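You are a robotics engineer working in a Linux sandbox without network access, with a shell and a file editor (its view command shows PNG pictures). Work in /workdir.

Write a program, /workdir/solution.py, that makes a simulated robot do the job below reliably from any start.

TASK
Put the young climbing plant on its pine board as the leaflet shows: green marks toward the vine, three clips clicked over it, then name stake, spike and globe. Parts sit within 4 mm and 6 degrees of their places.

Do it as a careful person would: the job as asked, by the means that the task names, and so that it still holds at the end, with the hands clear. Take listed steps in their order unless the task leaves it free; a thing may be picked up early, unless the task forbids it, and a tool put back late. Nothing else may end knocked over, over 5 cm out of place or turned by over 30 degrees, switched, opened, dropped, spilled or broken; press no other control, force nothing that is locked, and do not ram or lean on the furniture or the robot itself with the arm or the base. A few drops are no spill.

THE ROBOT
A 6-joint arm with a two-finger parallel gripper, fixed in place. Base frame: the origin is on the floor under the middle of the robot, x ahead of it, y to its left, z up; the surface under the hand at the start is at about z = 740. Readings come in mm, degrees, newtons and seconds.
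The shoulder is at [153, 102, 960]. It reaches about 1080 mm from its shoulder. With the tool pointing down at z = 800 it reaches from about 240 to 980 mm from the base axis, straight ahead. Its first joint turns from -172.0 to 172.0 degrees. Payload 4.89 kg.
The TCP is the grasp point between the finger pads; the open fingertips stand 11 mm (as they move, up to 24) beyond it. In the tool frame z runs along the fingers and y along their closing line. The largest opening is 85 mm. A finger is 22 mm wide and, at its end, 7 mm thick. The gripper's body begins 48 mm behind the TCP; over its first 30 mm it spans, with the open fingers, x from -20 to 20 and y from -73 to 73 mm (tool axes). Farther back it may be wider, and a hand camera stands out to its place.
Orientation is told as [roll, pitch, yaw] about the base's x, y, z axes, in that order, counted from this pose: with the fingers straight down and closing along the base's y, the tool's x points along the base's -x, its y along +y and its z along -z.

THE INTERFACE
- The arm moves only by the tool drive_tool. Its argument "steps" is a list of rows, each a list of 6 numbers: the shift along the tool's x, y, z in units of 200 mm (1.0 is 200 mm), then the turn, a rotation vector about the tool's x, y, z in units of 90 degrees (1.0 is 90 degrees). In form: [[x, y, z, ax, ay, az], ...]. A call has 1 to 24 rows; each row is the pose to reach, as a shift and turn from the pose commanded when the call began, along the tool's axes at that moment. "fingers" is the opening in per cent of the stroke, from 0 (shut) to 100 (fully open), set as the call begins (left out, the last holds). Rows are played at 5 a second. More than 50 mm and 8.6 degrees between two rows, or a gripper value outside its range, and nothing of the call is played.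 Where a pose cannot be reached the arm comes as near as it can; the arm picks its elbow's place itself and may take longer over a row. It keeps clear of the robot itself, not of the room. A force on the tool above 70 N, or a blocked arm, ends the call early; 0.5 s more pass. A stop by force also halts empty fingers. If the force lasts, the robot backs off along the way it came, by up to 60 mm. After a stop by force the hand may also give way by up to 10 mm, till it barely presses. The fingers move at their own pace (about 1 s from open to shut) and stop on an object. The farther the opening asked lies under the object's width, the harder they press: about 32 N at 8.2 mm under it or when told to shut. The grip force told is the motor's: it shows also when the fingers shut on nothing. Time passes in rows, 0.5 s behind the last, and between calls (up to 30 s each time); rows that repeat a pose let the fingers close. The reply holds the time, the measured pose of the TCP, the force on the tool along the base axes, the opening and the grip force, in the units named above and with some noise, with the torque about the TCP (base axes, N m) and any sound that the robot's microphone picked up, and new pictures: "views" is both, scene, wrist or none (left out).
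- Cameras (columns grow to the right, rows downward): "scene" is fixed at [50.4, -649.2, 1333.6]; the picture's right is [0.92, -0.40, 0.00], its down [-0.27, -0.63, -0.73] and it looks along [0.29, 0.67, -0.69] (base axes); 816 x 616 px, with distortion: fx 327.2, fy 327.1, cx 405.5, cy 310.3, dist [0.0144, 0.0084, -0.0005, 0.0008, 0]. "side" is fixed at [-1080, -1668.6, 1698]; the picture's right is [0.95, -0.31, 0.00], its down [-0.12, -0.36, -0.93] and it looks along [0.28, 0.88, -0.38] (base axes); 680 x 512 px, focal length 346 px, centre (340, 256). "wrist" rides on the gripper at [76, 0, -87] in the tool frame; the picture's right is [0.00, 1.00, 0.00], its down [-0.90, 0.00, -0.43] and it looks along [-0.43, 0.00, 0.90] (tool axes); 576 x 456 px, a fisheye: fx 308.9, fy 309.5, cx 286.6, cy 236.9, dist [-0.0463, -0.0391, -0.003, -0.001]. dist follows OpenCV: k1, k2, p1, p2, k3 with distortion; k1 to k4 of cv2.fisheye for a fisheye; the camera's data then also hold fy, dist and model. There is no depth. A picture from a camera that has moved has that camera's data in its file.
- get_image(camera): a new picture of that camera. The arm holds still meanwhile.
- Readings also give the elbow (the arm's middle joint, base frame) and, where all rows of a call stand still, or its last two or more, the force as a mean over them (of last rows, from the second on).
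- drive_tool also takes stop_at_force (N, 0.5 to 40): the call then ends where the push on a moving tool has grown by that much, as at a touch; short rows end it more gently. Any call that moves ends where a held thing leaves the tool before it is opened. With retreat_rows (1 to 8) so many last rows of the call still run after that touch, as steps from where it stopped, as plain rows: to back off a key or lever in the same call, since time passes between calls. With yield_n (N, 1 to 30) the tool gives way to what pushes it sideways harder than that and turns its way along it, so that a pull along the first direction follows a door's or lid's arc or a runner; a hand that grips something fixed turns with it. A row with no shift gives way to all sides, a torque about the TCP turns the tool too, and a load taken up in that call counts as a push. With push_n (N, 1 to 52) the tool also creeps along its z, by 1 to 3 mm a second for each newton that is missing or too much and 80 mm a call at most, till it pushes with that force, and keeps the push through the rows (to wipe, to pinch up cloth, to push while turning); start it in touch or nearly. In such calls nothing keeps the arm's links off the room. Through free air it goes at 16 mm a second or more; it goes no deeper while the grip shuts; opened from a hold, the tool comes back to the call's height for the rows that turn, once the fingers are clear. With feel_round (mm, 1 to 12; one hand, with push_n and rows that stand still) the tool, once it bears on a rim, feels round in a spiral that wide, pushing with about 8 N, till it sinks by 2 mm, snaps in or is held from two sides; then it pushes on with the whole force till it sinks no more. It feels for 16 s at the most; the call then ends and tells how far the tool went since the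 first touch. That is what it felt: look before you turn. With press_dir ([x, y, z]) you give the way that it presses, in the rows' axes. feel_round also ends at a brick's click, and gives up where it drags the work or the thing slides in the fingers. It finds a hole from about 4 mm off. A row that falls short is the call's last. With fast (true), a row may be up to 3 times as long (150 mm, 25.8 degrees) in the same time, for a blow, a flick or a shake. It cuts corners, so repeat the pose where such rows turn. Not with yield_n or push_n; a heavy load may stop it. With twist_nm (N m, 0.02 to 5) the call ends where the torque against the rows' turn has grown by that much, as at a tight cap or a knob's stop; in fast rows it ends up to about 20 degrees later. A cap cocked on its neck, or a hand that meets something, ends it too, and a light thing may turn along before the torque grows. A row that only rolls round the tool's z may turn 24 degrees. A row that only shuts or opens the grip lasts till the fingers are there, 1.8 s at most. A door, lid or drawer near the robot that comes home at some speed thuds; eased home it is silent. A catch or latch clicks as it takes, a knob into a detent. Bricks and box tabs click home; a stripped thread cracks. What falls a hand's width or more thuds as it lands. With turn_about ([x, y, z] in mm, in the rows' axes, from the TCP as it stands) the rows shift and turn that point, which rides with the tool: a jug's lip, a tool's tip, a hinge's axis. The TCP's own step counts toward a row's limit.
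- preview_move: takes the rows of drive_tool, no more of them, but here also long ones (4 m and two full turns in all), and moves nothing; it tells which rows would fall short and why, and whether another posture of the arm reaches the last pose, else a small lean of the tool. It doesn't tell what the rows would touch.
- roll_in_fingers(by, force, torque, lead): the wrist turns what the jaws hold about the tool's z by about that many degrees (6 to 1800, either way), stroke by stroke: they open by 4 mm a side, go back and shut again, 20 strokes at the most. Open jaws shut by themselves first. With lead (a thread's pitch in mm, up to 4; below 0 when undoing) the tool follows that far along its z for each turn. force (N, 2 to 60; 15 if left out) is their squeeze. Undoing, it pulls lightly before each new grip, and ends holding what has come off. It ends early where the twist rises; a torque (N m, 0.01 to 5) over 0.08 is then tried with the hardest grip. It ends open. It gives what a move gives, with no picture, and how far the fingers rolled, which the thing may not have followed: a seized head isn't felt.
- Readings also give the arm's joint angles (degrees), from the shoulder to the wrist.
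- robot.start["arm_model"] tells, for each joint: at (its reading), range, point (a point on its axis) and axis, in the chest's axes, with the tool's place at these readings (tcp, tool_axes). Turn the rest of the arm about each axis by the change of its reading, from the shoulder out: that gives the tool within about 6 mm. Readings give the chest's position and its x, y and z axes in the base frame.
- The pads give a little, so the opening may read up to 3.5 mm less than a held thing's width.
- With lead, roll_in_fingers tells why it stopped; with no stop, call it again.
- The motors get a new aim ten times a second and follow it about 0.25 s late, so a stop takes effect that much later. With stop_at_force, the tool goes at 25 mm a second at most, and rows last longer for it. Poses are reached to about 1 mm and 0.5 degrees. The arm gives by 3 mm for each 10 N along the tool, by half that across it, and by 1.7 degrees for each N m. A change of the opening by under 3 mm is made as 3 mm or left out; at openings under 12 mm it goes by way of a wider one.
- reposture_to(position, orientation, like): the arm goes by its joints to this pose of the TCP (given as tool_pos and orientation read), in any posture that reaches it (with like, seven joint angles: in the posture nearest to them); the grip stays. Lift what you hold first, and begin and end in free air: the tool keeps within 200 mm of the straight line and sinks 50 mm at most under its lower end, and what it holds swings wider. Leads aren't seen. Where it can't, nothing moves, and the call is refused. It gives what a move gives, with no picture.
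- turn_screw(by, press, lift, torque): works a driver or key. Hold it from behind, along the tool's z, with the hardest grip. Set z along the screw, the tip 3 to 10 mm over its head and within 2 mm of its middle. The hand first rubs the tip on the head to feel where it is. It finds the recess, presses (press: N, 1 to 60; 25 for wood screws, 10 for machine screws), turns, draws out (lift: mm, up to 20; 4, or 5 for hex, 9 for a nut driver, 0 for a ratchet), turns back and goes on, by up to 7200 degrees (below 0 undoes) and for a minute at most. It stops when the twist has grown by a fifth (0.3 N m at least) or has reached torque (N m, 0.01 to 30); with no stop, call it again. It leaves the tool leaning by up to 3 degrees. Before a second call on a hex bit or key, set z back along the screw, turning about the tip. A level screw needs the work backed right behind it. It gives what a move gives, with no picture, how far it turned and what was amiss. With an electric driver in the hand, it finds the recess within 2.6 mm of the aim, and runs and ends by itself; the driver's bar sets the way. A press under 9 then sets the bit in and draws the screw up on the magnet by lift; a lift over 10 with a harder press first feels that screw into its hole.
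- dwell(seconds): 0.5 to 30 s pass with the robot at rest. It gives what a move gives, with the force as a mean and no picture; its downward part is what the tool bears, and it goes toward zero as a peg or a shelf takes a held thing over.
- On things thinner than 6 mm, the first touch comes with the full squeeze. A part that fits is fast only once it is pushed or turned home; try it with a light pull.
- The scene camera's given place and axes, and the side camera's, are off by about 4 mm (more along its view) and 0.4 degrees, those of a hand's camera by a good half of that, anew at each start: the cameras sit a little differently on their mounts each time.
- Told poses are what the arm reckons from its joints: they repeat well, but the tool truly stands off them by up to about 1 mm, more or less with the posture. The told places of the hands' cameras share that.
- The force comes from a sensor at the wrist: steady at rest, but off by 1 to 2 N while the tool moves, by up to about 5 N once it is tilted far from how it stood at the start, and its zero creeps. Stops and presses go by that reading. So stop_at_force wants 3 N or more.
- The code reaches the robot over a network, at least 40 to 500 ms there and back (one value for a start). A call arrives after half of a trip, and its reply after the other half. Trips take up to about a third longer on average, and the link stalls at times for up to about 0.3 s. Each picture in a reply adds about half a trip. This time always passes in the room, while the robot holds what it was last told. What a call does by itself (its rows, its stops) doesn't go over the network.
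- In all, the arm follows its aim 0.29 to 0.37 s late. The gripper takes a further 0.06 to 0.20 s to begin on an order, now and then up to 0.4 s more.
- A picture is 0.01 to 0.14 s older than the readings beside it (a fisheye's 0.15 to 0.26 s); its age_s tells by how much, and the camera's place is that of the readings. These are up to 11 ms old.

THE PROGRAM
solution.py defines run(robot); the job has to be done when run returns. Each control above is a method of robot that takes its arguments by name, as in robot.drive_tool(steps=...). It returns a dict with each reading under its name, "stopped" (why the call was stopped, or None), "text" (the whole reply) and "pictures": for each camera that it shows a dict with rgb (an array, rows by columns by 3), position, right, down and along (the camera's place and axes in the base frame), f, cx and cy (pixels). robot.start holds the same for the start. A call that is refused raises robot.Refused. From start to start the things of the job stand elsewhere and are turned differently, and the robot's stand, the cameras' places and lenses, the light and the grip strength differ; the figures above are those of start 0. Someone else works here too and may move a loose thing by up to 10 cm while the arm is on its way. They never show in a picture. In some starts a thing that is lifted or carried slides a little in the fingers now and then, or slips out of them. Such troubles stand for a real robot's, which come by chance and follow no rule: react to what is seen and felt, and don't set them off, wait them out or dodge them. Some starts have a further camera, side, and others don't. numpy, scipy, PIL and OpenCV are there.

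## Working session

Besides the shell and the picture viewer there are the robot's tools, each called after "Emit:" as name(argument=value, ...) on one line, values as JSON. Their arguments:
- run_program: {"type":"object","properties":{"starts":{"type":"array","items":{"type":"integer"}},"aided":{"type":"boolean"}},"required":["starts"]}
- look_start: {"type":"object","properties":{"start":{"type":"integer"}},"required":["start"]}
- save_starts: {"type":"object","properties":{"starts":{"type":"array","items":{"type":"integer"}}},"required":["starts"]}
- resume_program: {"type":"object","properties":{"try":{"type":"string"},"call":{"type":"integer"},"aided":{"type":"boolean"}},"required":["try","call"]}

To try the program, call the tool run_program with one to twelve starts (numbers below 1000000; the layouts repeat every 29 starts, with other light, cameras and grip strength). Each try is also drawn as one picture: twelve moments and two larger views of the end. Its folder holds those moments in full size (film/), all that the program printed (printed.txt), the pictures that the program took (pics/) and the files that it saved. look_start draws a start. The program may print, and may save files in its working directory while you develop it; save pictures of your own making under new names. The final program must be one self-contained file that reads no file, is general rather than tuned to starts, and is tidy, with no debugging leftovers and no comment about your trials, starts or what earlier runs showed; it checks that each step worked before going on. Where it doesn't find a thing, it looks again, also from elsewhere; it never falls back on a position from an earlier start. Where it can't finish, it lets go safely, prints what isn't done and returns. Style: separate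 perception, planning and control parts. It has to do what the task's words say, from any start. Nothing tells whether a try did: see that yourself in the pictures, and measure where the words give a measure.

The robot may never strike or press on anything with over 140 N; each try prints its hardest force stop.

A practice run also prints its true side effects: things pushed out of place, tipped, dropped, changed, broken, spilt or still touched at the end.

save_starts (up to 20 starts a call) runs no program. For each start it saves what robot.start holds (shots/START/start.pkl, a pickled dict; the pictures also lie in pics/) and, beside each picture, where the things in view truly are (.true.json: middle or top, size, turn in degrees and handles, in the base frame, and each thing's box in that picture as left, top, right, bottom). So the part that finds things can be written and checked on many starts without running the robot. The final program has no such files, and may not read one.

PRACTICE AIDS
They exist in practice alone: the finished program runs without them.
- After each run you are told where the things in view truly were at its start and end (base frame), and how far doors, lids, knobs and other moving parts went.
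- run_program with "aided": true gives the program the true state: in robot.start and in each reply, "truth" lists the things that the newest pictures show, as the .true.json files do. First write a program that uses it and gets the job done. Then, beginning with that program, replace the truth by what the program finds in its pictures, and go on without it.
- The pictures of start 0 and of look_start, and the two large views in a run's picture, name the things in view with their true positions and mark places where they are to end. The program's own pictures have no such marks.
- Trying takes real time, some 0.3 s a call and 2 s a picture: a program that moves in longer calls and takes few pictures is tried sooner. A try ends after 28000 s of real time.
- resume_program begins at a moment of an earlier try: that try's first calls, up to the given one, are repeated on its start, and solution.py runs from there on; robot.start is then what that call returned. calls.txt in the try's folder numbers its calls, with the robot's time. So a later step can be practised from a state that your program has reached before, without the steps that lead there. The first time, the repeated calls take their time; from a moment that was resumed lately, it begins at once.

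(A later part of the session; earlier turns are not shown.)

```bash
cd /workdir && for r in 075 076; do cut -c1-170 runs/$r*/printed.txt | grep -v '^ *$' | grep -v "follow<" | head -70; done
```

```text
[70 0s] ===== plant cpu 8
plant: replayed
[72 0s] SCENE [([557.0, 223.0, 905.0], 32)]
[72 0s] TRUTH before centre-ring [-15.9 -22.6 156. ] tilt 32 yaw -42 tcp [  8.2  -0.6 143. ]
[73 204s]  move line<withdraw<wd F [ 0.5 -0.9  0.3] w 0.0 g 32.2 p [363.3, 67.8, 836.0] 
[74 205s]  move line<withdraw<wd F [ 1.3 -0.1 -0.1] w 0.0 g 32.1 p [355.6, 60.2, 833.5] 
[75 205s] SCENE [([544.0, 203.0, 768.0], 97)]
[75 205s] TRUTH withdrawn centre-ring [-39.1 -27.8  19. ] tilt 97 yaw 1 tcp [-273.7    1.1   84.5]
[78 214s] SCENE [([544.0, 203.0, 768.0], 97)]
[80 217s] SCENE [([544.0, 203.0, 768.0], 97)]
[80 217s] HANGS False
[94 240s] find plant NO 0.24/96  refind<search
[94 240s] FALLEN plant ok 0.66/143 0.77 e[-1.  -1.9 -3.6] y-9.4 t97/97 up[0.99, -0.02, -0.13] refind<search
[96 266s] track plant ok 0.78/148 e[-1.5 -0.3 -1.8] y-5.0 t97/97 look_closely<locate
[102 276s] track plant ok 0.6/178 e[-1.4 -0.8 -1.8] y-8.3 t97/97 locate<take
[102 276s] find plant NO 0.17/148  refind<locate
[102 276s] FALLEN plant NO 0.6/178  refind<locate
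[102 276s] PICK plant s6 tilt 0 room 15
[103 297s]  move grip<travel<pick F [ 1.  -1.8 -0.2] w 24.2 g 0.0 p [507.7, 361.0, 962.5] 
[105 303s] track plant ok 0.69/159 e[-0.4  1.3 -1.1] y-10.9 t97/97 pick<pick
[109 310s]  move line<pick<pick F [-2.7 -1.3 -0.2] w 24.2 g 0.0 p [564.6, 221.6, 811.5] 
[110 312s]  move grip<pick<pick F [-1.8 -0.8  0.5] w 5.9 g 38.4 p [564.6, 221.6, 811.5] 
[112 315s] weigh plant 0.69/115 e[0.9 0.1 0. ] y-13.7 t97/97 d [ 0.2 -2.4  1.  -1.   0.5  0.4] pick<pick
[114 322s] weigh plant 0.74/115 e[ 0.7 -0.2  0.5] y0.1 t0/1 d [ 1.1 -2.4  1.4 -0.8  0.4  0.9] insert<set_aside
[118 326s] weigh plant 0.74/119 e[ 0.  -0.1  0.4] y0.2 t1/1 d [ 1.9 -2.6  1.5 -1.  -0.1  1. ] insert<set_aside
[122 333s]  move line<insert<set_aside F [ 2.  -0.8 -1.9] w 5.9 g 37.9 p [583.0, 286.3, 906.0] 
[123 335s]  move line<insert<set_aside F [ 0.2 -1.2  0.3] w 5.9 g 37.9 p [583.5, 286.6, 885.2] stopped in row 8: the force on the tool changed by as much as was aske
[124 337s]  move grip<release<insert F [ 0.1 -1.  -0.7] w 17.9 g 0.0 p [583.5, 286.6, 885.2] 
[129 353s] track plant ok 0.86/127 e[-0.4  0.2  0.1] y0.9 t0/0 look_closely<locate
[129 353s] PICK plant 0 tilt 0 room 34
[130 356s]  move grip<travel<pick F [-0.7 -0.2  0.5] w 24.2 g 0.1 p [559.3, 175.1, 932.3] 
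[132 358s] track plant ok 0.83/103 e[-0.5 -0.5  0.2] y0.5 t0/0 pick<pick
[136 365s]  move line<pick<pick F [-0.7 -1.  -0.2] w 24.2 g 0.0 p [557.6, 256.0, 829.0] 
[137 367s]  move grip<pick<pick F [-0.9 -1.1 -0.1] w 5.9 g 38.2 p [557.6, 256.0, 829.0] 
[139 370s] weigh plant 0.81/91 e[-1.2  0.3  0.1] y-1.3 t4/4 d [ 7.   0.9 -7.1  1.2 -3.9  1.2] pick<pick
[142 380s] weigh plant 0.77/91 e[-1.4 -0.9  0.7] y-1.4 t0/0 d [ 7.   0.9 -7.1  1.2 -3.9  1.2] insert<seat
[142 380s] track pot ok 0.91/122 e[0.  0.9 0.5] y0.6 t0/0 sight_seat<insert
[146 385s] weigh plant 0.69/95 e[-0.8 -0.2  1. ] y-1.4 t1/1 d [ 7.   0.9 -7.1  1.2 -3.9  1.2] insert<seat
[146 385s] track pot ok 0.98/190 e[-0.2  0.5  0.9] y0.7 t0/0 sight_seat<insert
[150 392s]  move line<insert<seat F [-0.9 -0.5 -0.7] w 5.9 g 38.7 p [786.1, 26.6, 913.2] 
[151 394s]  move line<insert<seat F [-2.7  0.1  0.7] w 5.9 g 38.6 p [786.3, 27.8, 898.6] stopped in row 6: the force on the tool changed by as much as was aske
[152 396s]  move grip<release<insert F [-2.6 -0.1  0.6] w 19.9 g 0.0 p [786.3, 27.8, 898.6] 
[154 398s] track pot ok 0.88/202 e[-0.1  0.7  0.6] y0.7 t0/0 sits<seat
[154 398s] track plant ok 0.7/93 e[ 0.2 -0.3  0.9] y-1.2 t0/0 sits<seat
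[154 398s] SITS plant True [1.8 0.2]
[155 404s] END cpu 65
[107 0s] ===== plant cpu 7
plant: replayed
[109 0s] SCENE [([698.0, 112.0, 931.0], 25)]
[109 0s] TRUTH before centre-ring [-18.6 -17.5 182. ] tilt 25 yaw -7 tcp [  9.   -0.2 145. ]
[110 258s]  move line<withdraw<wd F [ 0.3  0.5 -0.5] w 0.0 g 24.4 p [553.6, 131.6, 861.3] stopped in row 16: the force on the tool changed by as much as was ask
[111 258s] SCENE [([633.0, 95.0, 879.0], 48)]
[111 258s] TRUTH withdrawn centre-ring [-83.5 -35.1 130. ] tilt 48 yaw -72 tcp [-163.2    0.8  112.3]
[114 265s] SCENE [([676.0, 104.0, 1042.0], 12)]
[116 268s] SCENE [([675.0, 104.0, 1162.0], 13)]
[116 268s] HANGS True
[117 280s]  move line<shed_plant<get_clear_of_dropped F [-0.7  0.5  0. ] w 0.0 g 24.4 p [676.5, 138.9, 948.0] 
[118 287s]  move line<shed_plant<get_clear_of_dropped F [-0.3  0.4  0.2] w 0.0 g 24.4 p [675.7, 138.7, 819.0] 
[119 292s]  move line<shed_plant<get_clear_of_dropped F [-0.4  0.3 -0.4] w 85.3 g 0.1 p [677.7, 258.8, 819.0] 
[122 301s] SCENE [([822.0, 9.0, 781.0], 89)]
[124 303s] SCENE [([822.0, 9.0, 781.0], 89)]
[124 303s] HANGS False
[138 325s] find plant NO 0.15/162  refind<search
[138 325s] FALLEN plant ok 0.84/110 0.82 e[-0.5 -1.4 -5.5] y-78.5 t89/89 up[-0.99, -0.1, 0.02] refind<search
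[140 352s] track plant ok 0.75/178 e[-1.4 -3.6 -1.3] y-60.1 t89/89 look_closely<locate
[141 354s]  move travel<look_at<look_round F [ 1.2  1.  -0.5] w 85.3 g 0.1 p [645.8, -48.9, 944.8] 
[146 361s] track plant ok 0.72/163 e[ 0.1 -1.4 -3.5] y-74.1 t89/89 locate<take
[146 361s] find plant NO 0.18/144  refind<locate
[146 361s] FALLEN plant NO 0.74/163  refind<locate
[148 384s] track clip 2 ok 0.84/155 e[-1.7 -0.7 -0.5] y-0.5 t90/90 look_closely<locate
[148 384s] PICK clip 2 s0 tilt 0 room 24
[149 387s]  move grip<travel<pick F [-0.3  0.6  0.1] w 45.4 g 0.1 p [664.9, 235.5, 840.6] 
[151 390s] track clip 2 ok 0.91/188 e[-0.9 -0.6 -2.3] y-0.9 t90/90 pick<pick
[155 396s]  move line<pick<pick F [-0.3  0.7  0.2] w 45.4 g 0.1 p [655.9, 238.3, 774.4] 
[156 398s]  move grip<pick<pick F [-0.3  0.7  0.3] w 33.1 g 26.2 p [655.8, 238.3, 774.4] 
[158 400s] weigh clip 2 0.85/199 e[-0.2 -0.6 -2.2] y-0.1 t90/90 d [-0.   0.1  0.4 -0.1 -0.8  0.1] pick<pick
[161 409s] weigh clip 2 0.81/208 e[-1.2  0.  -2.3] y-0.7 t87/93 d [-0.3 -0.1 -2.1 -0.1 -3.8 -0.3] put_down<set_aside
[165 416s]  move line<put_down<set_aside F [-0.1  0.5  0.4] w 33.1 g 26.2 p [655.1, -417.1, 778.7] 
[166 418s]  move grip<release<put_down F [0.1 0.6 0.1] w 47.5 g 0.1 p [655.1, -417.1, 778.7] 
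[169 427s] track plant ok 0.77/177 e[-1.4 -2.7 -1.7] y-59.7 t89/89 look_closely<locate
[170 429s]  move travel<look_at<look_round F [ 0.9  0.7 -0.8] w 85.3 g 0.1 p [648.9, -48.2, 947.7] 
[175 435s] track plant ok 0.66/164 e[-0.1 -1.3 -3.2] y-72.4 t89/89 locate<take
[175 435s] find plant NO 0.24/137  refind<locate
[175 435s] FALLEN plant NO 0.66/165  refind<locate
[177 452s] track spike ok 0.98/128 e[-2.5 -1.3 -0.2] y0.0 t0/0 look_closely<locate
[177 452s] PICK spike s0 tilt 0 room 39
[178 455s]  move grip<travel<pick F [0.9 0.7 0.2] w 48.2 g 0.0 p [549.5, -178.6, 887.1] 
[181 462s] track spike ok 0.94/150 e[-1.  -0.6 -1.8] y0.0 t0/0 pick<pick
[185 468s]  move line<pick<pick F [ 0.   1.3 -0.5] w 48.2 g 0.1 p [574.4, -154.0, 825.2] 
[186 470s]  move grip<pick<pick F [-0.3  1.2 -0.3] w 29.9 g 17.6 p [575.1, -153.8, 825.5] 
[188 472s] weigh spike 0.97/185 e[-0.9  1.4 -2.1] y0.0 t2/0 d [ 0.4  0.   0.7 -0.1 -1.6  0.4] pick<pick
[190 476s] weigh spike 0.94/185 e[-1.7 -0.  -2.2] y0.0 t0/2 d [ 0.4  0.   0.7 -0.1 -1.6  0.4] insert<set_aside
[194 480s] weigh spike 0.92/183 e[-1.9 -0.  -1.8] y0.0 t0/2 d [ 0.4  0.   0.7 -0.1 -1.6  0.4] insert<set_aside
[198 487s]  move line<insert<set_aside F [ 2.3  0.8 -0.8] w 29.9 g 17.6 p [714.6, -307.7, 851.2] 
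[199 489s]  move line<insert<set_aside F [1.9 0.5 0.5] w 29.9 g 17.0 p [714.9, -307.9, 825.5] stopped in row 9: the force on the tool changed by as much as was aske
[200 491s]  move grip<release<insert F [ 1.8  0.5 -0.4] w 42.1 g 0.2 p [715.0, -307.9, 825.5] 
[203 497s] track plant ok 0.75/177 e[-0.7 -1.4 -3. ] y-79.4 t90/89 look_closely<locate
[204 500s]  move travel<look_at<look_round F [ 1.   1.1 -0.3] w 85.3 g 0.0 p [646.4, -48.2, 947.8] 
[209 506s] track plant ok 0.73/164 e[ 0.1 -1.2 -3.7] y-74.4 t89/89 locate<take
[209 506s] find plant NO 0.2/122  refind<locate
[209 506s] FALLEN plant NO 0.74/164  refind<locate
[211 528s] track spike ok 0.98/83 e[-3.1 -0.6 -0.1] y0.0 t0/0 look_closely<locate
[211 528s] PICK spike s0 tilt 0 room 21
[212 530s]  move grip<travel<pick F [0.7 0.9 0.1] w 48.2 g 0.0 p [695.0, -319.1, 884.9] 
[214 533s] track spike ok 0.89/93 e[-1.4 -0.  -2.2] y0.0 t0/0 pick<pick
[218 540s]  move line<pick<pick F [ 1.7  0.8 -1. ] w 48.2 g 0.1 p [713.3, -309.9, 825.0] 
[219 542s]  move grip<pick<pick F [ 2.   0.6 -0.6] w 29.2 g 14.7 p [713.2, -309.9, 825.0] 
[221 544s] weigh spike 0.98/166 e[-1.1 -0.1 -2. ] y0.0 t1/0 d [ 0.7  0.8  0.6  0.8 -1.3  0.5] pick<pick
[223 546s] weigh spike 0.93/166 e[-1.4 -0.4 -1.9] y0.0 t0/1 d [ 0.7  0.8  0.6  0.8 -1.3  0.5] insert<set_aside
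[227 550s] weigh spike 0.95/162 e[-1.2  0.  -2. ] y0.0 t0/2 d [ 1.6  0.4  0.4  0.3 -1.6  0.9] insert<set_aside
[231 556s]  move line<insert<set_aside F [ 1.7  1.  -0.9] w 28.8 g 13.1 p [714.0, -307.2, 852.0] 
[232 559s]  move line<insert<set_aside F [1.8 1.1 2.1] w 28.8 g 13.4 p [713.9, -307.2, 825.3] 
[233 561s]  move grip<release<insert F [ 1.7  0.7 -0.5] w 41.0 g 0.1 p [713.8, -307.3, 824.5] 
[236 567s] track plant ok 0.77/178 e[-0.9 -2.1 -2.5] y-72.3 t89/89 look_closely<locate
[237 569s]  move travel<look_at<look_round F [ 0.9  0.5 -0.3] w 85.3 g 0.1 p [645.2, -47.7, 947.1] 
[242 575s] track plant ok 0.69/163 e[-0.  -1.3 -3.6] y-74.2 t89/89 locate<take
```

```bash
cd /workdir; ls; ls src dev; wc -l src/*
```

```text
dev
pics
runs
shots
solution.py
src
start0
v
dev:
base.py
cal1.py
cam0.py
carve.py
carved.npz
col.py
d1.py
d2.py
d3.py
devlib.py
dropruns.txt
e1.py
e10.py
e11.py
e12.py
e13.py
e14.py
e15.py
e16.py
e17.py
e18.py
e19.py
e2.py
e20.py
e21.py
e22.py
e3.py
e4.py
e40.py
e41.py
e5.py
e6.py
e7.py
e8.py
e9.py
ed.py
fake.py
fake2.py
full.py
g3.py
jumps.py
lg.sh
lib.py
log.py
ls.py
ls2.py
m.py
meas.py
meas2.py
meas3.py
meas4.py
mk.sh
mkdrop.py
mklog.py
mount0.npy
mounts.pkl
none.py
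pairs.pkl
pinch.py
pinch2.py
pinch3.py
pp.py
slip.py
t1.py
t10.py
t11.py
t12.py
t13.py
t14.py
t15.py
t16.py
t17.py
t2.py
t20.py
t21.py
t22.py
t23.py
t24.py
t25.py
t26.py
t27.py
t28.py
t29.py
t3.py
t30.py
t31.py
t32.py
t33.py
t34.py
t35.py
t36.py
t37.py
t38.py
t39.py
t4.py
t40.py
t41.py
t5.py
t6.py
t7.py
t8.py
t9.py
vt.py
ws.py

src:
10_geometry.py
20_parts.py
30_vision.py
35_search.py
36_volume.py
37_scene.py
40_arm.py
45_world.py
50_plans.py
60_control.py
70_handling.py
90_job.py
   212 src/10_geometry.py
   161 src/20_parts.py
   317 src/30_vision.py
   154 src/35_search.py
    88 src/36_volume.py
   291 src/37_scene.py
   164 src/40_arm.py
   197 src/45_world.py
   454 src/50_plans.py
   108 src/60_control.py
   325 src/70_handling.py
   247 src/90_job.py
  2718 total
```

```bash
cd /workdir; cat src/50_plans*
```

```text
# ======================================================================================
# Planning: grasps, ways into the pot, and viewpoints
# ======================================================================================

CAMERA_PLACE, CAMERA_AIM = np.array([76.0, 0.0, -87.0]), unit([-0.43, 0.0, 0.903])


class Grasp:
    """The tool's pose in a part's frame, the openings that go with it, and where the approach begins.

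    The fingertips end `over` beyond the point; with a `dip` they press that far on, onto the bench under a thin part.
    """

    def __init__(self, point, over, axes, width, spread, shut=0.0, approach=62, give=2.5, dip=0.0):
        self.pose = Pose(point, axes).backed(Hand.tip_at(width) - over)
        self.width, self.spread, self.shut, self.give, self.dip = width, spread, shut, give, dip
        self.standoff = self.pose.backed(approach) if np.isscalar(approach) else self.pose.shifted(approach)


def board_grasp(side, level, lean, over):
    """The board by its edges from the front or the back, or by its faces from a side."""
    width = 12.0 if side % 180 else 29.9
    return Grasp((0, 0, level), over, tool_axes(side, lean), width, width + 20)


def fallen_plant_grasps():
    """The plant by its stem or by a bare stretch of its vine, from every side on which its leaves leave room."""
    for lean, roll in itertools.product((70, 90, 55), (180, 0)):
        yield Grasp((22, 0, 66.5), 5.2, tool_axes(0, lean, roll), 6.0, 24)
    vine = spaced(VINE, 4.0)
    ways = (45, 6, 0), (70, 6, 0), (70, 6, 180), (90, 6, 180), (90, 6, 0), (45, -3, 0), (90, 1.5, 0), (90, 1.5, 180)
    for (lean, over, roll), level, side in itertools.product(ways, (124, 198, 256), range(0, 360, 15)):
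        grasp = Grasp((36.3, 0, level), over, tool_axes(side, lean, roll), 5.6, 24)
        points = np.vstack([FOLIAGE.points, vine[np.abs(vine[:, 2] - level) > 25]])
        if min(Hand.at(grasp.spread).distance(grasp.pose.backed(by).local(points)).min() for by in (0, 20, 40, 60)) > 5:
            yield grasp


def stake_grasp(yaw, lean):
    """The stake by the edges of its plate."""
    width = 46 * math.cos(math.radians(yaw))
    return Grasp((0, 0, 77), 7, tool_axes(yaw, lean), width, 59, width - 6)


def flat_stake_grasp(level, lean, roll=0):
    """The lying stake by the edges of its plate or its post, with the corners of the pads down on the bench."""
    width, axes = 46.0 if level > 60 else 12.0, tool_axes(0, lean, roll)
    return Grasp((1, 0, level) - 11 * np.sign(axes[0, 0]) * axes[:, 0], 0, axes, width, width + 8, width - 6, dip=1.5)


def tab_grasp(lean, roll=0.0):
    """The clip by its tab, the pads as deep as the bench and the clip's shoulders allow."""
    sine, cosine = math.sin(math.radians(abs(lean))), math.cos(math.radians(lean))
    height = max(-5.7 + 11 * sine, -3.0)
    if lean > 0:
        back = min(11 * cosine, (7 - height) * cosine / sine)
    else:
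        back = 11 * cosine + 12.7 * sine / cosine
    return Grasp((-7.8 - back, 0, height), 0, tool_axes(0, lean, roll), 12.0, 26)


def span_grasp(one, other, lean, roll, short=3.0):
    """The clip between two opposite points of its outline; leaning, the pads' lower corners reach `short` past them."""
    one, other = np.append(one, 0.0), np.append(other, 0.0)
    yaw, width = bearing(other - one) - 90, flat(other - one)
    ahead = np.sign(lean) * (11 * math.cos(math.radians(lean)) - short) * heading(yaw)
    height = max(-5.0 + 11 * math.sin(math.radians(abs(lean))), -2.5)
    return Grasp((one + other) / 2 + ahead + height * Z, 0, tool_axes(yaw, lean, roll), width, width + 12, 25, give=width - 29)


GRASPS = {
    "board": ([Grasp((0, 0, level), 9.5, tool_axes(0, 45), 29.9, 50, approach=approach)
               for level in (170, 185) for approach in (62, (-55, 0, 0))]
              + [board_grasp(side, level, lean, over) for lean, over in ((45, 6), (45, -4.5), (70, 0.5), (90, 4))
                 for level in (175, 250, 120) for side in (0, 180, 90, -90)]),
    "plant": [Grasp((22, 0, 66.5), 5.2, tool_axes(0, lean), 6.0, 24, approach=approach)
              for approach in ((-60, 0, 40), (-38, 0, 30)) for lean in (45, 38, 30)],
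    "clip": [tab_grasp(lean) for lean in (45, 38, 52, 30)],
    "stake": ([stake_grasp(yaw, lean) for yaw in (0, 10, -10) for lean in (55, 45, 65)]
              + [flat_stake_grasp(72, lean) for lean in (75, 45, 65, 55)]),
    "spike": [Grasp((0, 0, 72), over, tool_axes(0, lean), 29.4, 48, 24) for over in (7, 4) for lean in (45, 35)],
    "globe": [Grasp((0, 0, 72), 10, tool_axes(0, lean), 47.6, 66, 43) for lean in (62, 70, 52)],
}
# Grasps that only serve to move a part to a place where it can be taken properly, the surest first.
CLIP_DIAGONALS = [((x, -side * y), (21, side * 16.6)) for x, y in ((-2.5, 16.6), (-21, 6)) for side in (1, -1)]
SHIFTING_GRASPS = {
    "plant": list(fallen_plant_grasps()),
    "clip": ([span_grasp((5, -16.6), (5, 16.6), lean, roll) for lean in (0, 20, -20, 40, -40, 52, -52) for roll in (0, 180)]
             + [tab_grasp(lean, roll) for lean in (0, 20, -20, 35, 50) for roll in (0, 180)]
             + [span_grasp(*ends, lean, roll) for lean in (0, 20, -20, 40, -40, 52, -52) for ends in CLIP_DIAGONALS for roll in (0, 180)]
             + [span_grasp(*ends, lean, roll, 5.5) for lean in (52, -52) for ends in CLIP_DIAGONALS[2:] for roll in (0, 180)]),
    "stake": ([flat_stake_grasp(level, lean, roll) for level, lean in ((72, 75), (76, 105), (50, 75), (53, 105), (72, 55), (76, 125),
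                                                                       (53, 125), (76, 142), (72, 40), (30, 105), (30, 130)) for roll in (0, 180)]
              + [Grasp((0, -13, 74), 6, tool_axes(90, lean, roll), 2.0, 24, give=1.2) for lean in (73, 50, 95, 30, 115) for roll in (0, 180)]),
    "spike": [Grasp((0, 0, 67), 7, tool_axes(0, lean, roll), 29.4, 48, 24) for lean in (45, 70, 20, 95, 0, 120) for roll in (0, 180)],
    "globe": [Grasp((0, 0, 72), 10, tool_axes(0, lean, roll), 47.6, 66, 43) for lean in (62, 35, 85, 10, 110, 135) for roll in (0, 180)],
}
# Where a small part can be pinched as a last resort: a point, the closing line's heading and rise, and the width.
PINCH_SITES = {
    "clip": ([((-14, 0, 2.5), 90, 0, 12.0), ((4, 0, 2.5), 90, 0, 33.2), ((-14, 0, 0), 0, 90, 14.0)]
             + [site for side in (1, -1) for site in (((15, side * 15, 2.5), 90, 0, 3.3), ((7, side * 13.5, 2.5), 0, 0, 28.0),
                                                      ((2, side * 13, 0), 0, 90, 14.0))]
             + [((*np.add(one, other) / 2, 2.5), bearing(np.subtract(other, one)), 0, flat(np.subtract(other, one)))
                for one, other in CLIP_DIAGONALS]),
    "stake": [((0, 0, 74), 90, 0, 46.0), ((0, 0, 48), 90, 0, 12.0), ((0, 0, 81), 0, 0, 2.0), ((0, 16, 74), 0, 0, 2.0), ((0, -16, 74), 0, 0, 2.0)],
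    "spike": [((0, 0, 65), 90, 0, 29.4), ((0, 0, 42), 90, 0, 20.5)],
    "globe": [((0, 0, 72), 90, rise, 47.6) for rise in (0, 25, 45)],
}


@functools.cache
def last_resort_grasps(kind):
    """Pinches with the tips or the corners of the pads, from every side on which the part itself leaves room."""
    grasps = []
    for (side, over), (point, yaw, rise, width) in itertools.product(((0, 5), (7, 4), (-7, 4)), PINCH_SITES.get(kind, [])):
        for lean, roll in itertools.product(range(0, 360, 20), (0, 180)):
            axes = rot_z(yaw - 90) @ rot_x(rise) @ tool_axes(0, lean, roll)
            grasp = Grasp(point + side * axes[:, 0], over, axes, width, width + 7, max(width - 4.6, 0), 45, give=4.0)
            if all(Hand.at(opening).distance(grasp.pose.backed(by).local(BLOBS[kind].points)).min() > gap
                   for opening, by, gap in ((width + 3, 0, 0.5), (grasp.spread, 0, 1.5), (grasp.spread, 20, 1.5))):
                grasps.append(grasp)
    return grasps


# How else a part may be taken to stand: round ones turned at will, a clip upside down, the stake reversed or tipped in its holder.
STANCES = {name: [Pose(R=rot_z(spin)) for spin in range(0, 360, 15)] for name in ROUND}
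STANCES["clip"] = [Pose(), Pose(R=rot_x(180))]
STANCES["stake"] = [Pose((0, 0, 12), rot_x(bank) @ rot_z(turn)) @ Pose((0, 0, -12)) for turn in (0, 180) for bank in (0, -6, 6)]


def at(x, y, z, pitch=0.0):
    return Pose((x, y, z), rot_y(pitch))


def slanted(x, y, yaw):
    """A clip's pose beside its seat, from where the tip of its left arm is on the board."""
    return Pose((x - CLIP_HOME, y, 0), rot_z(yaw)) @ Pose((-21, 13.3, 0))


class Entry:
    """A part's way to its seat, as poses in the seat's frame, and the hand's way out.

    The fingers open by `slack` to let go; `nudge` is the step in which a missed opening is felt for; `home` are the
    heights over the seat that count as seated.
    """

    def __init__(self, outside, inside, slack, nudge, retreat=None, home=(-3, 3.5)):
        self.outside, self.inside, self.slack, self.retreat, self.home = outside, inside, slack, retreat, home
        self.nudges = nudge * np.array([(0, 0, 0), (1, 0, 0), (-1, 0, 0), (0, 1, 0), (0, -1, 0), (2, 0, 0), (-2, 0, 0)])

    def way_out(self, tool, seat):
        return tool.backed(62) if self.retreat is None else tool.shifted(seat.R @ self.retreat)


ENTRIES = {
    "board": Entry([at(0, 0, 125), at(0, 0, 88)], [at(0, 0, 70), at(0, 0, -4)], 20, 1.1),
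    "plant": Entry([at(-50, 0, 85), at(-2, 0, 58)], [at(-1, 0, 15), at(0, 0, -3)], 14, 2.5),
    "clip": Entry([slanted(-48, -13.3, 0), slanted(-20, -13.3, 0)],
                  [slanted(*step) for step in ((-12, -15.5, 12), (-3.2, -15.5, 12), (-3.2, -11.5, 12), (-3.2, -11.5, 6),
                                               (-3.2, -11.8, 0), (0, -13.3, 0), (6.7, -13.3, 0), (10, -13.3, 0))],
                  14, 1.1, (-45, 0, 0)),
    "stake": Entry([at(-35, 0, 62), at(0, 0, 59), at(0, 0, 40)],
                   [at(0, 0, 26), at(-1.6, 0, 12, -1.6), at(-1.6, 0, -4, -2.0)], 7, 2.0),
    "spike": Entry([at(-35, 0, 82), at(0, 0, 79), at(0, 0, 60)], [at(0, 0, 40), at(0, 0, 13)], 8.6, 3.5, home=(-3, 17)),
    "globe": Entry([at(-45, 0, 73), at(-25, 0, 46, -12), at(0, 0, 43, -12)],
                   [at(1, 0, 30, -10), at(0, 0, 24), at(0, 0, -4)], 8.4, 3.0),
}
STOWING = Entry([at(0, 0, 70), at(0, 0, 42)], [at(0, 0, 20), at(0, 0, -8)], 12, 2.5, home=(-8, 10))
# Where a part stands in its holder on the mat.
STANDS = {"plant": (31, 251, 2), "spike": (40, -190, 4), "globe": (40, -291, 4)}


class Pinch:
    """The tool's pose, in a clip's frame, in which the fingers span the clip's tab and the board's back."""

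    def __init__(self, offset, axes, width, standoff):
        self.pose, self.width = Pose(np.add(offset, (-21, 0, 0)), tool_axes(*axes)), width
        self.spread, self.standoff = width + 10, self.pose.backed(standoff)


PINCHES = {"clip 1": Pinch((30.2, 7.2, 6.3), (-124, 56.5, -33.5), 52.2, 80),
           "clip 2": Pinch((29.3, 7.8, 0.8), (-116, 91, 22), 53.4, 55),
           "clip 3": Pinch((30.2, 2.9, 3.2), (-127.5, 73, -26), 53.8, 80)}


def pinch_pose(name, poses):
    """The tool's pose for squeezing a clip that sits loosely in its notch."""
    seat = seat_of(name, poses)
    tab = seat.local(poses[name]((-21, 0, 0))) + (21, 0, 0)
    return seat @ Pose(np.clip(tab, (-4, -1, -2), (0, 1, 1))) @ PINCHES[name].pose


def finished(pot):
    """The poses of all parts once the job is done."""
    poses = {"pot": pot}
    for name in PARTS[1:]:
        poses[name] = seat_of(name, poses)
    return poses


def entry_room(planner, name, seat, grasp):
    """The arm's room while it seats a part; the hand's place among the potted parts is known to be free."""
    entry = ENTRIES[kind_of(name)]
    tools = [seat @ pose @ grasp.pose for pose in entry.outside + entry.inside[-1:]]
    tools.append(entry.way_out(tools[-1], seat))
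    return min(planner.room(tool, grasp.width + entry.slack, PARTS, plenty=25) for tool in tools)


def assembly_room(planner, pot):
    """The arm's least room over the whole job for a pose of the pot."""
    poses = finished(pot)
    built = planner.supposing(**{name: BLOBS[name].placed(poses[name]) for name in PARTS[:3]})
    least = math.inf
    for name in PARTS[1:]:
        least = min(least, entry_room(built, name, poses[name], GRASPS[kind_of(name)][0]))
        if name in PINCHES:
            pinch = PINCHES[name]
            least = min([least] + [built.room(poses[name] @ pose, pinch.spread, PARTS, plenty=25)
                                   for pose in (pinch.pose, pinch.standoff)])
        if least < 0:
            break
    return least


def stays_in_reach(planner, pot, leeway):
    """Whether the whole job can still be reached when the pot has turned a little either way."""
    return all(assembly_room(planner, pot @ Pose(R=rot_z(turn))) > 0 for turn in (leeway, -leeway))


def best_pot_yaw(planner, pot):
    """The heading of the pot that lies deepest within those at which the whole job can be reached, and its merit."""
    yaws = bearing(pot.p) + np.arange(56, 132, 3.0)
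    rooms = np.clip([assembly_room(planner, Pose.upright(*pot.p, yaw)) for yaw in yaws], -10, 25)
    merit = np.convolve(np.pad(rooms, 3, constant_values=-10), np.array([1, 2, 3, 4, 3, 2, 1]) / 16, "valid")
    best = np.argmax(merit - np.abs(wrap(yaws - pot.yaw)) / 50)
    return float(yaws[best]), float(min(merit[best], rooms[best]))


def best_pot_pose(planner, pot):
    """A pose of the pot at which the whole job can be reached, shifted from the present one only where need be."""
    others = planner.supposing(BLOBS["pot"], pot=None)
    inward = heading(bearing(pot.p)) * np.sign(730 - flat(pot.p))
    best = (-math.inf, pot)
    for shift in [0 * Z] + [reach * rot_z(swing) @ inward for reach in (35, 70, 105) for swing in (0, 45, -45)]:
        way = [BLOBS["pot"].placed(pot.shifted(share * shift)).points for share in (0.5, 1)]
        on_mat = np.all(np.abs(planner.mat.local(pot.p + shift)[:2]) < np.subtract(MAT_HALF, 55))
        if not shift.any() or on_mat and min(thing.distance(np.vstack(way)).min() for thing in others.things.values()) > 6:
            yaw, merit = best_pot_yaw(planner, pot.shifted(shift))
            best = max(best, (merit, Pose.upright(*pot.p + shift, yaw)), key=lambda option: option[0])
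            if merit > 5:
                break
    return best[1]


RIM_SPREAD = 28.0
ROOMY = 6.0
LIFTS = (30.0, 45.0, 60.0, 75.0)


def rim_stroke(planner, pot, goal):
    """Tool poses that move the pot by its rim, as far toward a goal as one stroke can."""
    shift, turn = pot.gap_to(goal)
    count = max(2, math.ceil(turn / 4), math.ceil(shift / 6))
    stations = [pot.toward(goal, k / count) for k in range(count + 1)]
    best = ((1, 0), None)
    for side, first in itertools.product((90, -90), range(0, 360, 15)):
        grasp = Pose(R=rot_z(first)) @ Pose((75, 0, 136), tool_axes(side))
        stroke, least, roll = [], math.inf, None
        for k in range(count + 1):
            tool = stations[k] @ grasp
            q = planner.kin.joints(tool)
            if q is None or roll is not None and abs(q[5] - roll) > 30:
                break
            if k % 3 == 0 or k == count:
                room = min(planner.room(pose, RIM_SPREAD, ["pot"]) for pose in (tool, tool.backed(55)))
                if room < 20:
                    break
                least = min(least, room)
            stroke, roll = stroke + [tool], q[5]
        best = max(best, ((len(stroke), least), stroke), key=lambda option: option[0])
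    return best[1]


def upward_of(name, part):
    """The way in which a part comes out of what it stands in."""
    return part.R[:, 2] if name in ("stake", "plant") and part.tilt < 30 else Z


def pick_room(planner, name, part, grasp, ignore=()):
    """The room while the hand closes in on a part and lifts it; the fingertips may come close to the bench."""
    tool, others = part @ grasp.pose, planner.supposing(**{name: None})
    if tool.R[2, 2] > 0.1 or grasp.dip and part.R[2, 0] > -0.9:
        return -math.inf
    if any(others.room(tool.backed(grasp.dip), opening, ignore, plenty=1) < 0.2 for opening in (grasp.width, grasp.spread)):
        return -math.inf
    way = [part @ grasp.standoff, tool, tool.shifted(LIFTS[0] * upward_of(name, part))]
    camera = tool(Hand.at(grasp.spread).camera.corners)[:, 2].min() - MAT_TOP
    return min(camera, others.room_along(way, grasp.spread, ["floor", *ignore], enough=1.0))


def lift_of(planner, tool, upward, opening):
    """The pose over a grasp in which the loaded hand has most room."""
    poses = [tool.shifted(height * upward) for height in LIFTS]
    rooms = [planner.room(pose, opening, plenty=45) for pose in poses]
    return poses[int(np.argmax([room if min(rooms[:k + 1]) > min(rooms[0], 3) - 1 else -1e9 for k, room in enumerate(rooms)]))]


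def pick_options(planner, name, part, grasps, ignore=(), usable=lambda grasp: True, least=2.0):
    """Ways to take a part, best first: its stance, the grasp, and the room that they leave."""
    options = []
    for rank, grasp in enumerate(grasps):
        if sum(room > 8 for *_, room in options) >= 4:
            break
        for stance in STANCES.get(name, [Pose()]):
            room = pick_room(planner, name, part @ stance, grasp, ignore)
            if room > least and usable(grasp):
                q = planner.kin.joints(part @ stance @ grasp.standoff)
                ease = min(np.minimum(q - planner.kin.LOW, planner.kin.HIGH - q).min(), 30)
                merit = min(room, 12) + ease / 15 - abs(q[5]) / 120 - 6 * rank / max(len(grasps), 10) - 0.4 * (stance.tilt % 180)
                options.append((merit, stance, grasp, room))
    return [option[1:] for option in sorted(options, key=lambda option: -option[0])]


def best_room(options):
    return options[0][2] if options else -math.inf


def shifting_options(planner, name, part, desperate=True):
    """Ways to take a part only to move it; the plant only so that it can be stood up, if possible ready to be taken."""
    def options(ready):
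        return pick_options(planner, name, part, SHIFTING_GRASPS.get(kind_of(name), []), usable=lambda grasp: (
            name != "plant" or any(standing_seats(planner, name, grasp.pose.inverse(), grasp.width, ready))))

    usual = options(True) or (options(False) if name == "plant" and part.tilt > 30 else [])
    if usual or not desperate:
        return usual
    brushing = planner.supposing(**{other: thing.shrunk(5) for other, thing in planner.things.items() if other in ("pot", "plant")})
    grasps = last_resort_grasps(kind_of(name))
    return (pick_options(planner, name, part, grasps, least=1.0)
            or pick_options(brushing, name, part, SHIFTING_GRASPS[kind_of(name)] + grasps if grasps else [], least=1.0))


def part_to_shift(planner, name, loose, room):
    """Which of the loose parts to move so that one of them can be taken with more than the present room, if any."""
    own = best_room(shifting_options(planner, name, loose[name], desperate=False))
    if own >= ROOMY:
        return name
    grasps = GRASPS[kind_of(name)] + SHIFTING_GRASPS.get(kind_of(name), [])
    others = sorted((other for other in loose if other != name), key=lambda other: flat(loose[other].p - loose[name].p))
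    for other in [other for other in others if other in CLIPS + ROUND][:3]:
        freed = best_room(pick_options(planner.supposing(**{other: None}), name, loose[name], grasps))
        if min(freed, best_room(shifting_options(planner, other, loose[other], desperate=False))) > max(room, own) + 2:
            return other
    return name if own > room + 1 or room == own == -math.inf and shifting_options(planner, name, loose[name]) else None


def once_planted(planner, pot):
    """A planner for the time when board and plant stand in the pot."""
    poses = finished(pot)
    return planner.supposing(**{name: BLOBS[name].placed(poses[name]) for name in ("board", "plant")})


def laying_pose(name, hold, opening):
    """How a held part is let go on the bench: as it rests, or slanted by as much as the hand needs to keep clear."""
    kind, hand = kind_of(name), Hand.at(opening)
    rest = min((RESTS[kind][-1][0] @ stance for stance in STANCES[kind]), key=lambda rest: (rest @ hold.inverse()).R[2, 2])
    lean = heading(bearing((rest @ hold.inverse()).R[:, 2]) + 90)
    for slant in range(0, 61, 12):
        part = Pose(R=rot_vec(slant * lean)) @ rest
        tool = part @ hold.inverse()
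        lowest = min(part(BLOBS[kind].points)[:, 2].min(), tool(hand.pad_corners)[:, 2].min() - 0.5)
        if min(tool(hand.corners[len(hand.pad_corners):])[:, 2].min() - 4, tool.backed(242).p[2] - 90) > lowest:
            break
    return part.shifted(-lowest * Z)


def free_spots(planner, pot, name, hold, opening):
    """Poses on the mat where a held part can be laid down and later taken properly, or else at least more easily."""
    kind, now, later = kind_of(name), planner.supposing(), once_planted(planner, pot)
    laid, needed = laying_pose(name, hold, opening), SHAPES[kind].reach + 15
    spots = planner.mat(box_points((-125, -385, 0), (125, 385, 0), 32.0))
    clear = np.min([thing.distance(spots + 7 * Z) for world in (now, later) for thing in world.things.values()], axis=0)
    far = np.linalg.norm(spots - pot((-170, 0, 0)), axis=1)
    outlying = np.maximum(np.abs(planner.mat.local(spots)[:, :2]) - (70, 300), 0).sum(axis=1)
    order = np.argsort(far / 7 + outlying / 3 + np.abs(np.hypot(*spots.T[:2]) - 620) / 12 - np.minimum(clear, needed + 40))
    proper = GRASPS[kind][-1 if kind == "stake" else 0]
    for grasp, wanted in ((proper, 14), (proper, 8), (SHIFTING_GRASPS[kind][0], 8)):
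        for index in order[clear[order] > needed]:
            for turn in (0, 30, -30, 60, -60, 90, -90, 135, -135, 180):
                spot = Pose.upright(*spots[index], bearing(spots[index]) + turn)
                tool = spot @ laid @ hold.inverse()
                way = (tool, tool.shifted(50 * Z), tool.backed(55))
                if (all(now.room(pose, max(opening + 14, 56), ["floor"], plenty=wanted) >= wanted for pose in way)
                        and pick_room(later, name, spot @ RESTS[kind][-1][0], grasp) > wanted):
                    yield spot @ laid
                    break


def standing_seats(planner, name, hold, opening, ready=True):
    """Poses in which a held part can be stood in its holder; if `ready`, so that it can be taken properly from there."""
    if name not in STANDS:
        return
    empty, place = planner.supposing(**{name: None}), planner.mat(STANDS[name])
    others = [thing for other, thing in empty.things.items() if other in PARTS or flat(thing.centre - place) > 10]
    for turn in sorted(range(-170, 181, 10), key=abs):
        seat = Pose.upright(*place, bearing(place) + turn)
        tools = [seat @ pose @ hold.inverse() for pose in STOWING.outside + [Pose()]]
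        way = tools + [tools[-1].backed(62)]
        if (all(empty.room(tool, opening + STOWING.slack, plenty=3) > 2 for tool in way)
                and (not ready or pick_room(empty, name, seat, GRASPS[name][0]) > 4)
                and min(BLOBS[name].placed(seat).least(thing.distance, 10) for thing in others) > 8
                and empty.room_along(way, opening + STOWING.slack, enough=2) > 2):
            yield seat


def withdrawal(planner, tool, opening):
    """The end of a move that swings the fingers down and back, out from under whatever may lean on the hand."""
    along, wrist = tool.R[:, 2], tool.backed(200).p
    axes = rot_vec(Pose(R=tool.R @ TOOL_DOWN).tilt * heading(bearing(along) + 90)) @ tool.R
    hanging = Pose((*wrist[:2], max(wrist[2] - 200, MAT_TOP + 50)), axes)
    start = min(planner.room(tool, opening) - 2, 6)
    for back, swing in itertools.product((140, 100, 60, 20), (0, 30, -30, 60, -60)):
        goal = hanging.shifted(-back * heading(bearing(along) + swing))
        if planner.room_along([tool, goal, goal], opening, enough=start) >= start:
            return goal
    return None


def shedding_ways(planner):
    """Ways to lay down what hangs on the hand: high over an open part of the mat, down, and aside with a turn."""
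    for side, roll in ((90, 60), (-90, -60), (180, 0), (0, 90), (90, -60)):
        for place in planner.mat([(x, y, 70) for y in (260, 320, 200, -260) for x in (-10, -70)]):
            low = Pose(place, tool_axes(planner.mat.yaw))
            way = [low.shifted(290 * Z), low, Pose(place + 120 * heading(planner.mat.yaw + side), low.R @ rot_z(roll))]
            if planner.room_along(way + [way[-1].shifted(170 * Z)], 85, enough=8) >= 8:
                yield way
                break


def overlooks(tool, pot):
    """Whether the hand's camera is high enough to see the soil."""
    return tool(CAMERA_PLACE)[2] > pot.p[2] + SOIL + 45


def viewpoints(planner, target, distance, yaw, lean, opening):
    """Free tool poses from which the camera faces a point, the nearest to the wished one first."""
    changes = itertools.product((1.0, 1.2, 1.45, 1.8), (0, 20, -20, 45, -45), (0, 12, 24, 36, 50, -15))
    for scale, swing, tilt in sorted(changes, key=lambda c: 70 * (c[0] - 1) + 0.5 * abs(c[1]) + abs(c[2])):
        axes = tool_axes(yaw + swing, lean + tilt)
        pose = Pose(target - axes @ (scale * distance * CAMERA_AIM + CAMERA_PLACE), axes)
        if planner.room(pose, opening, plenty=21) > 20:
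            yield pose
```

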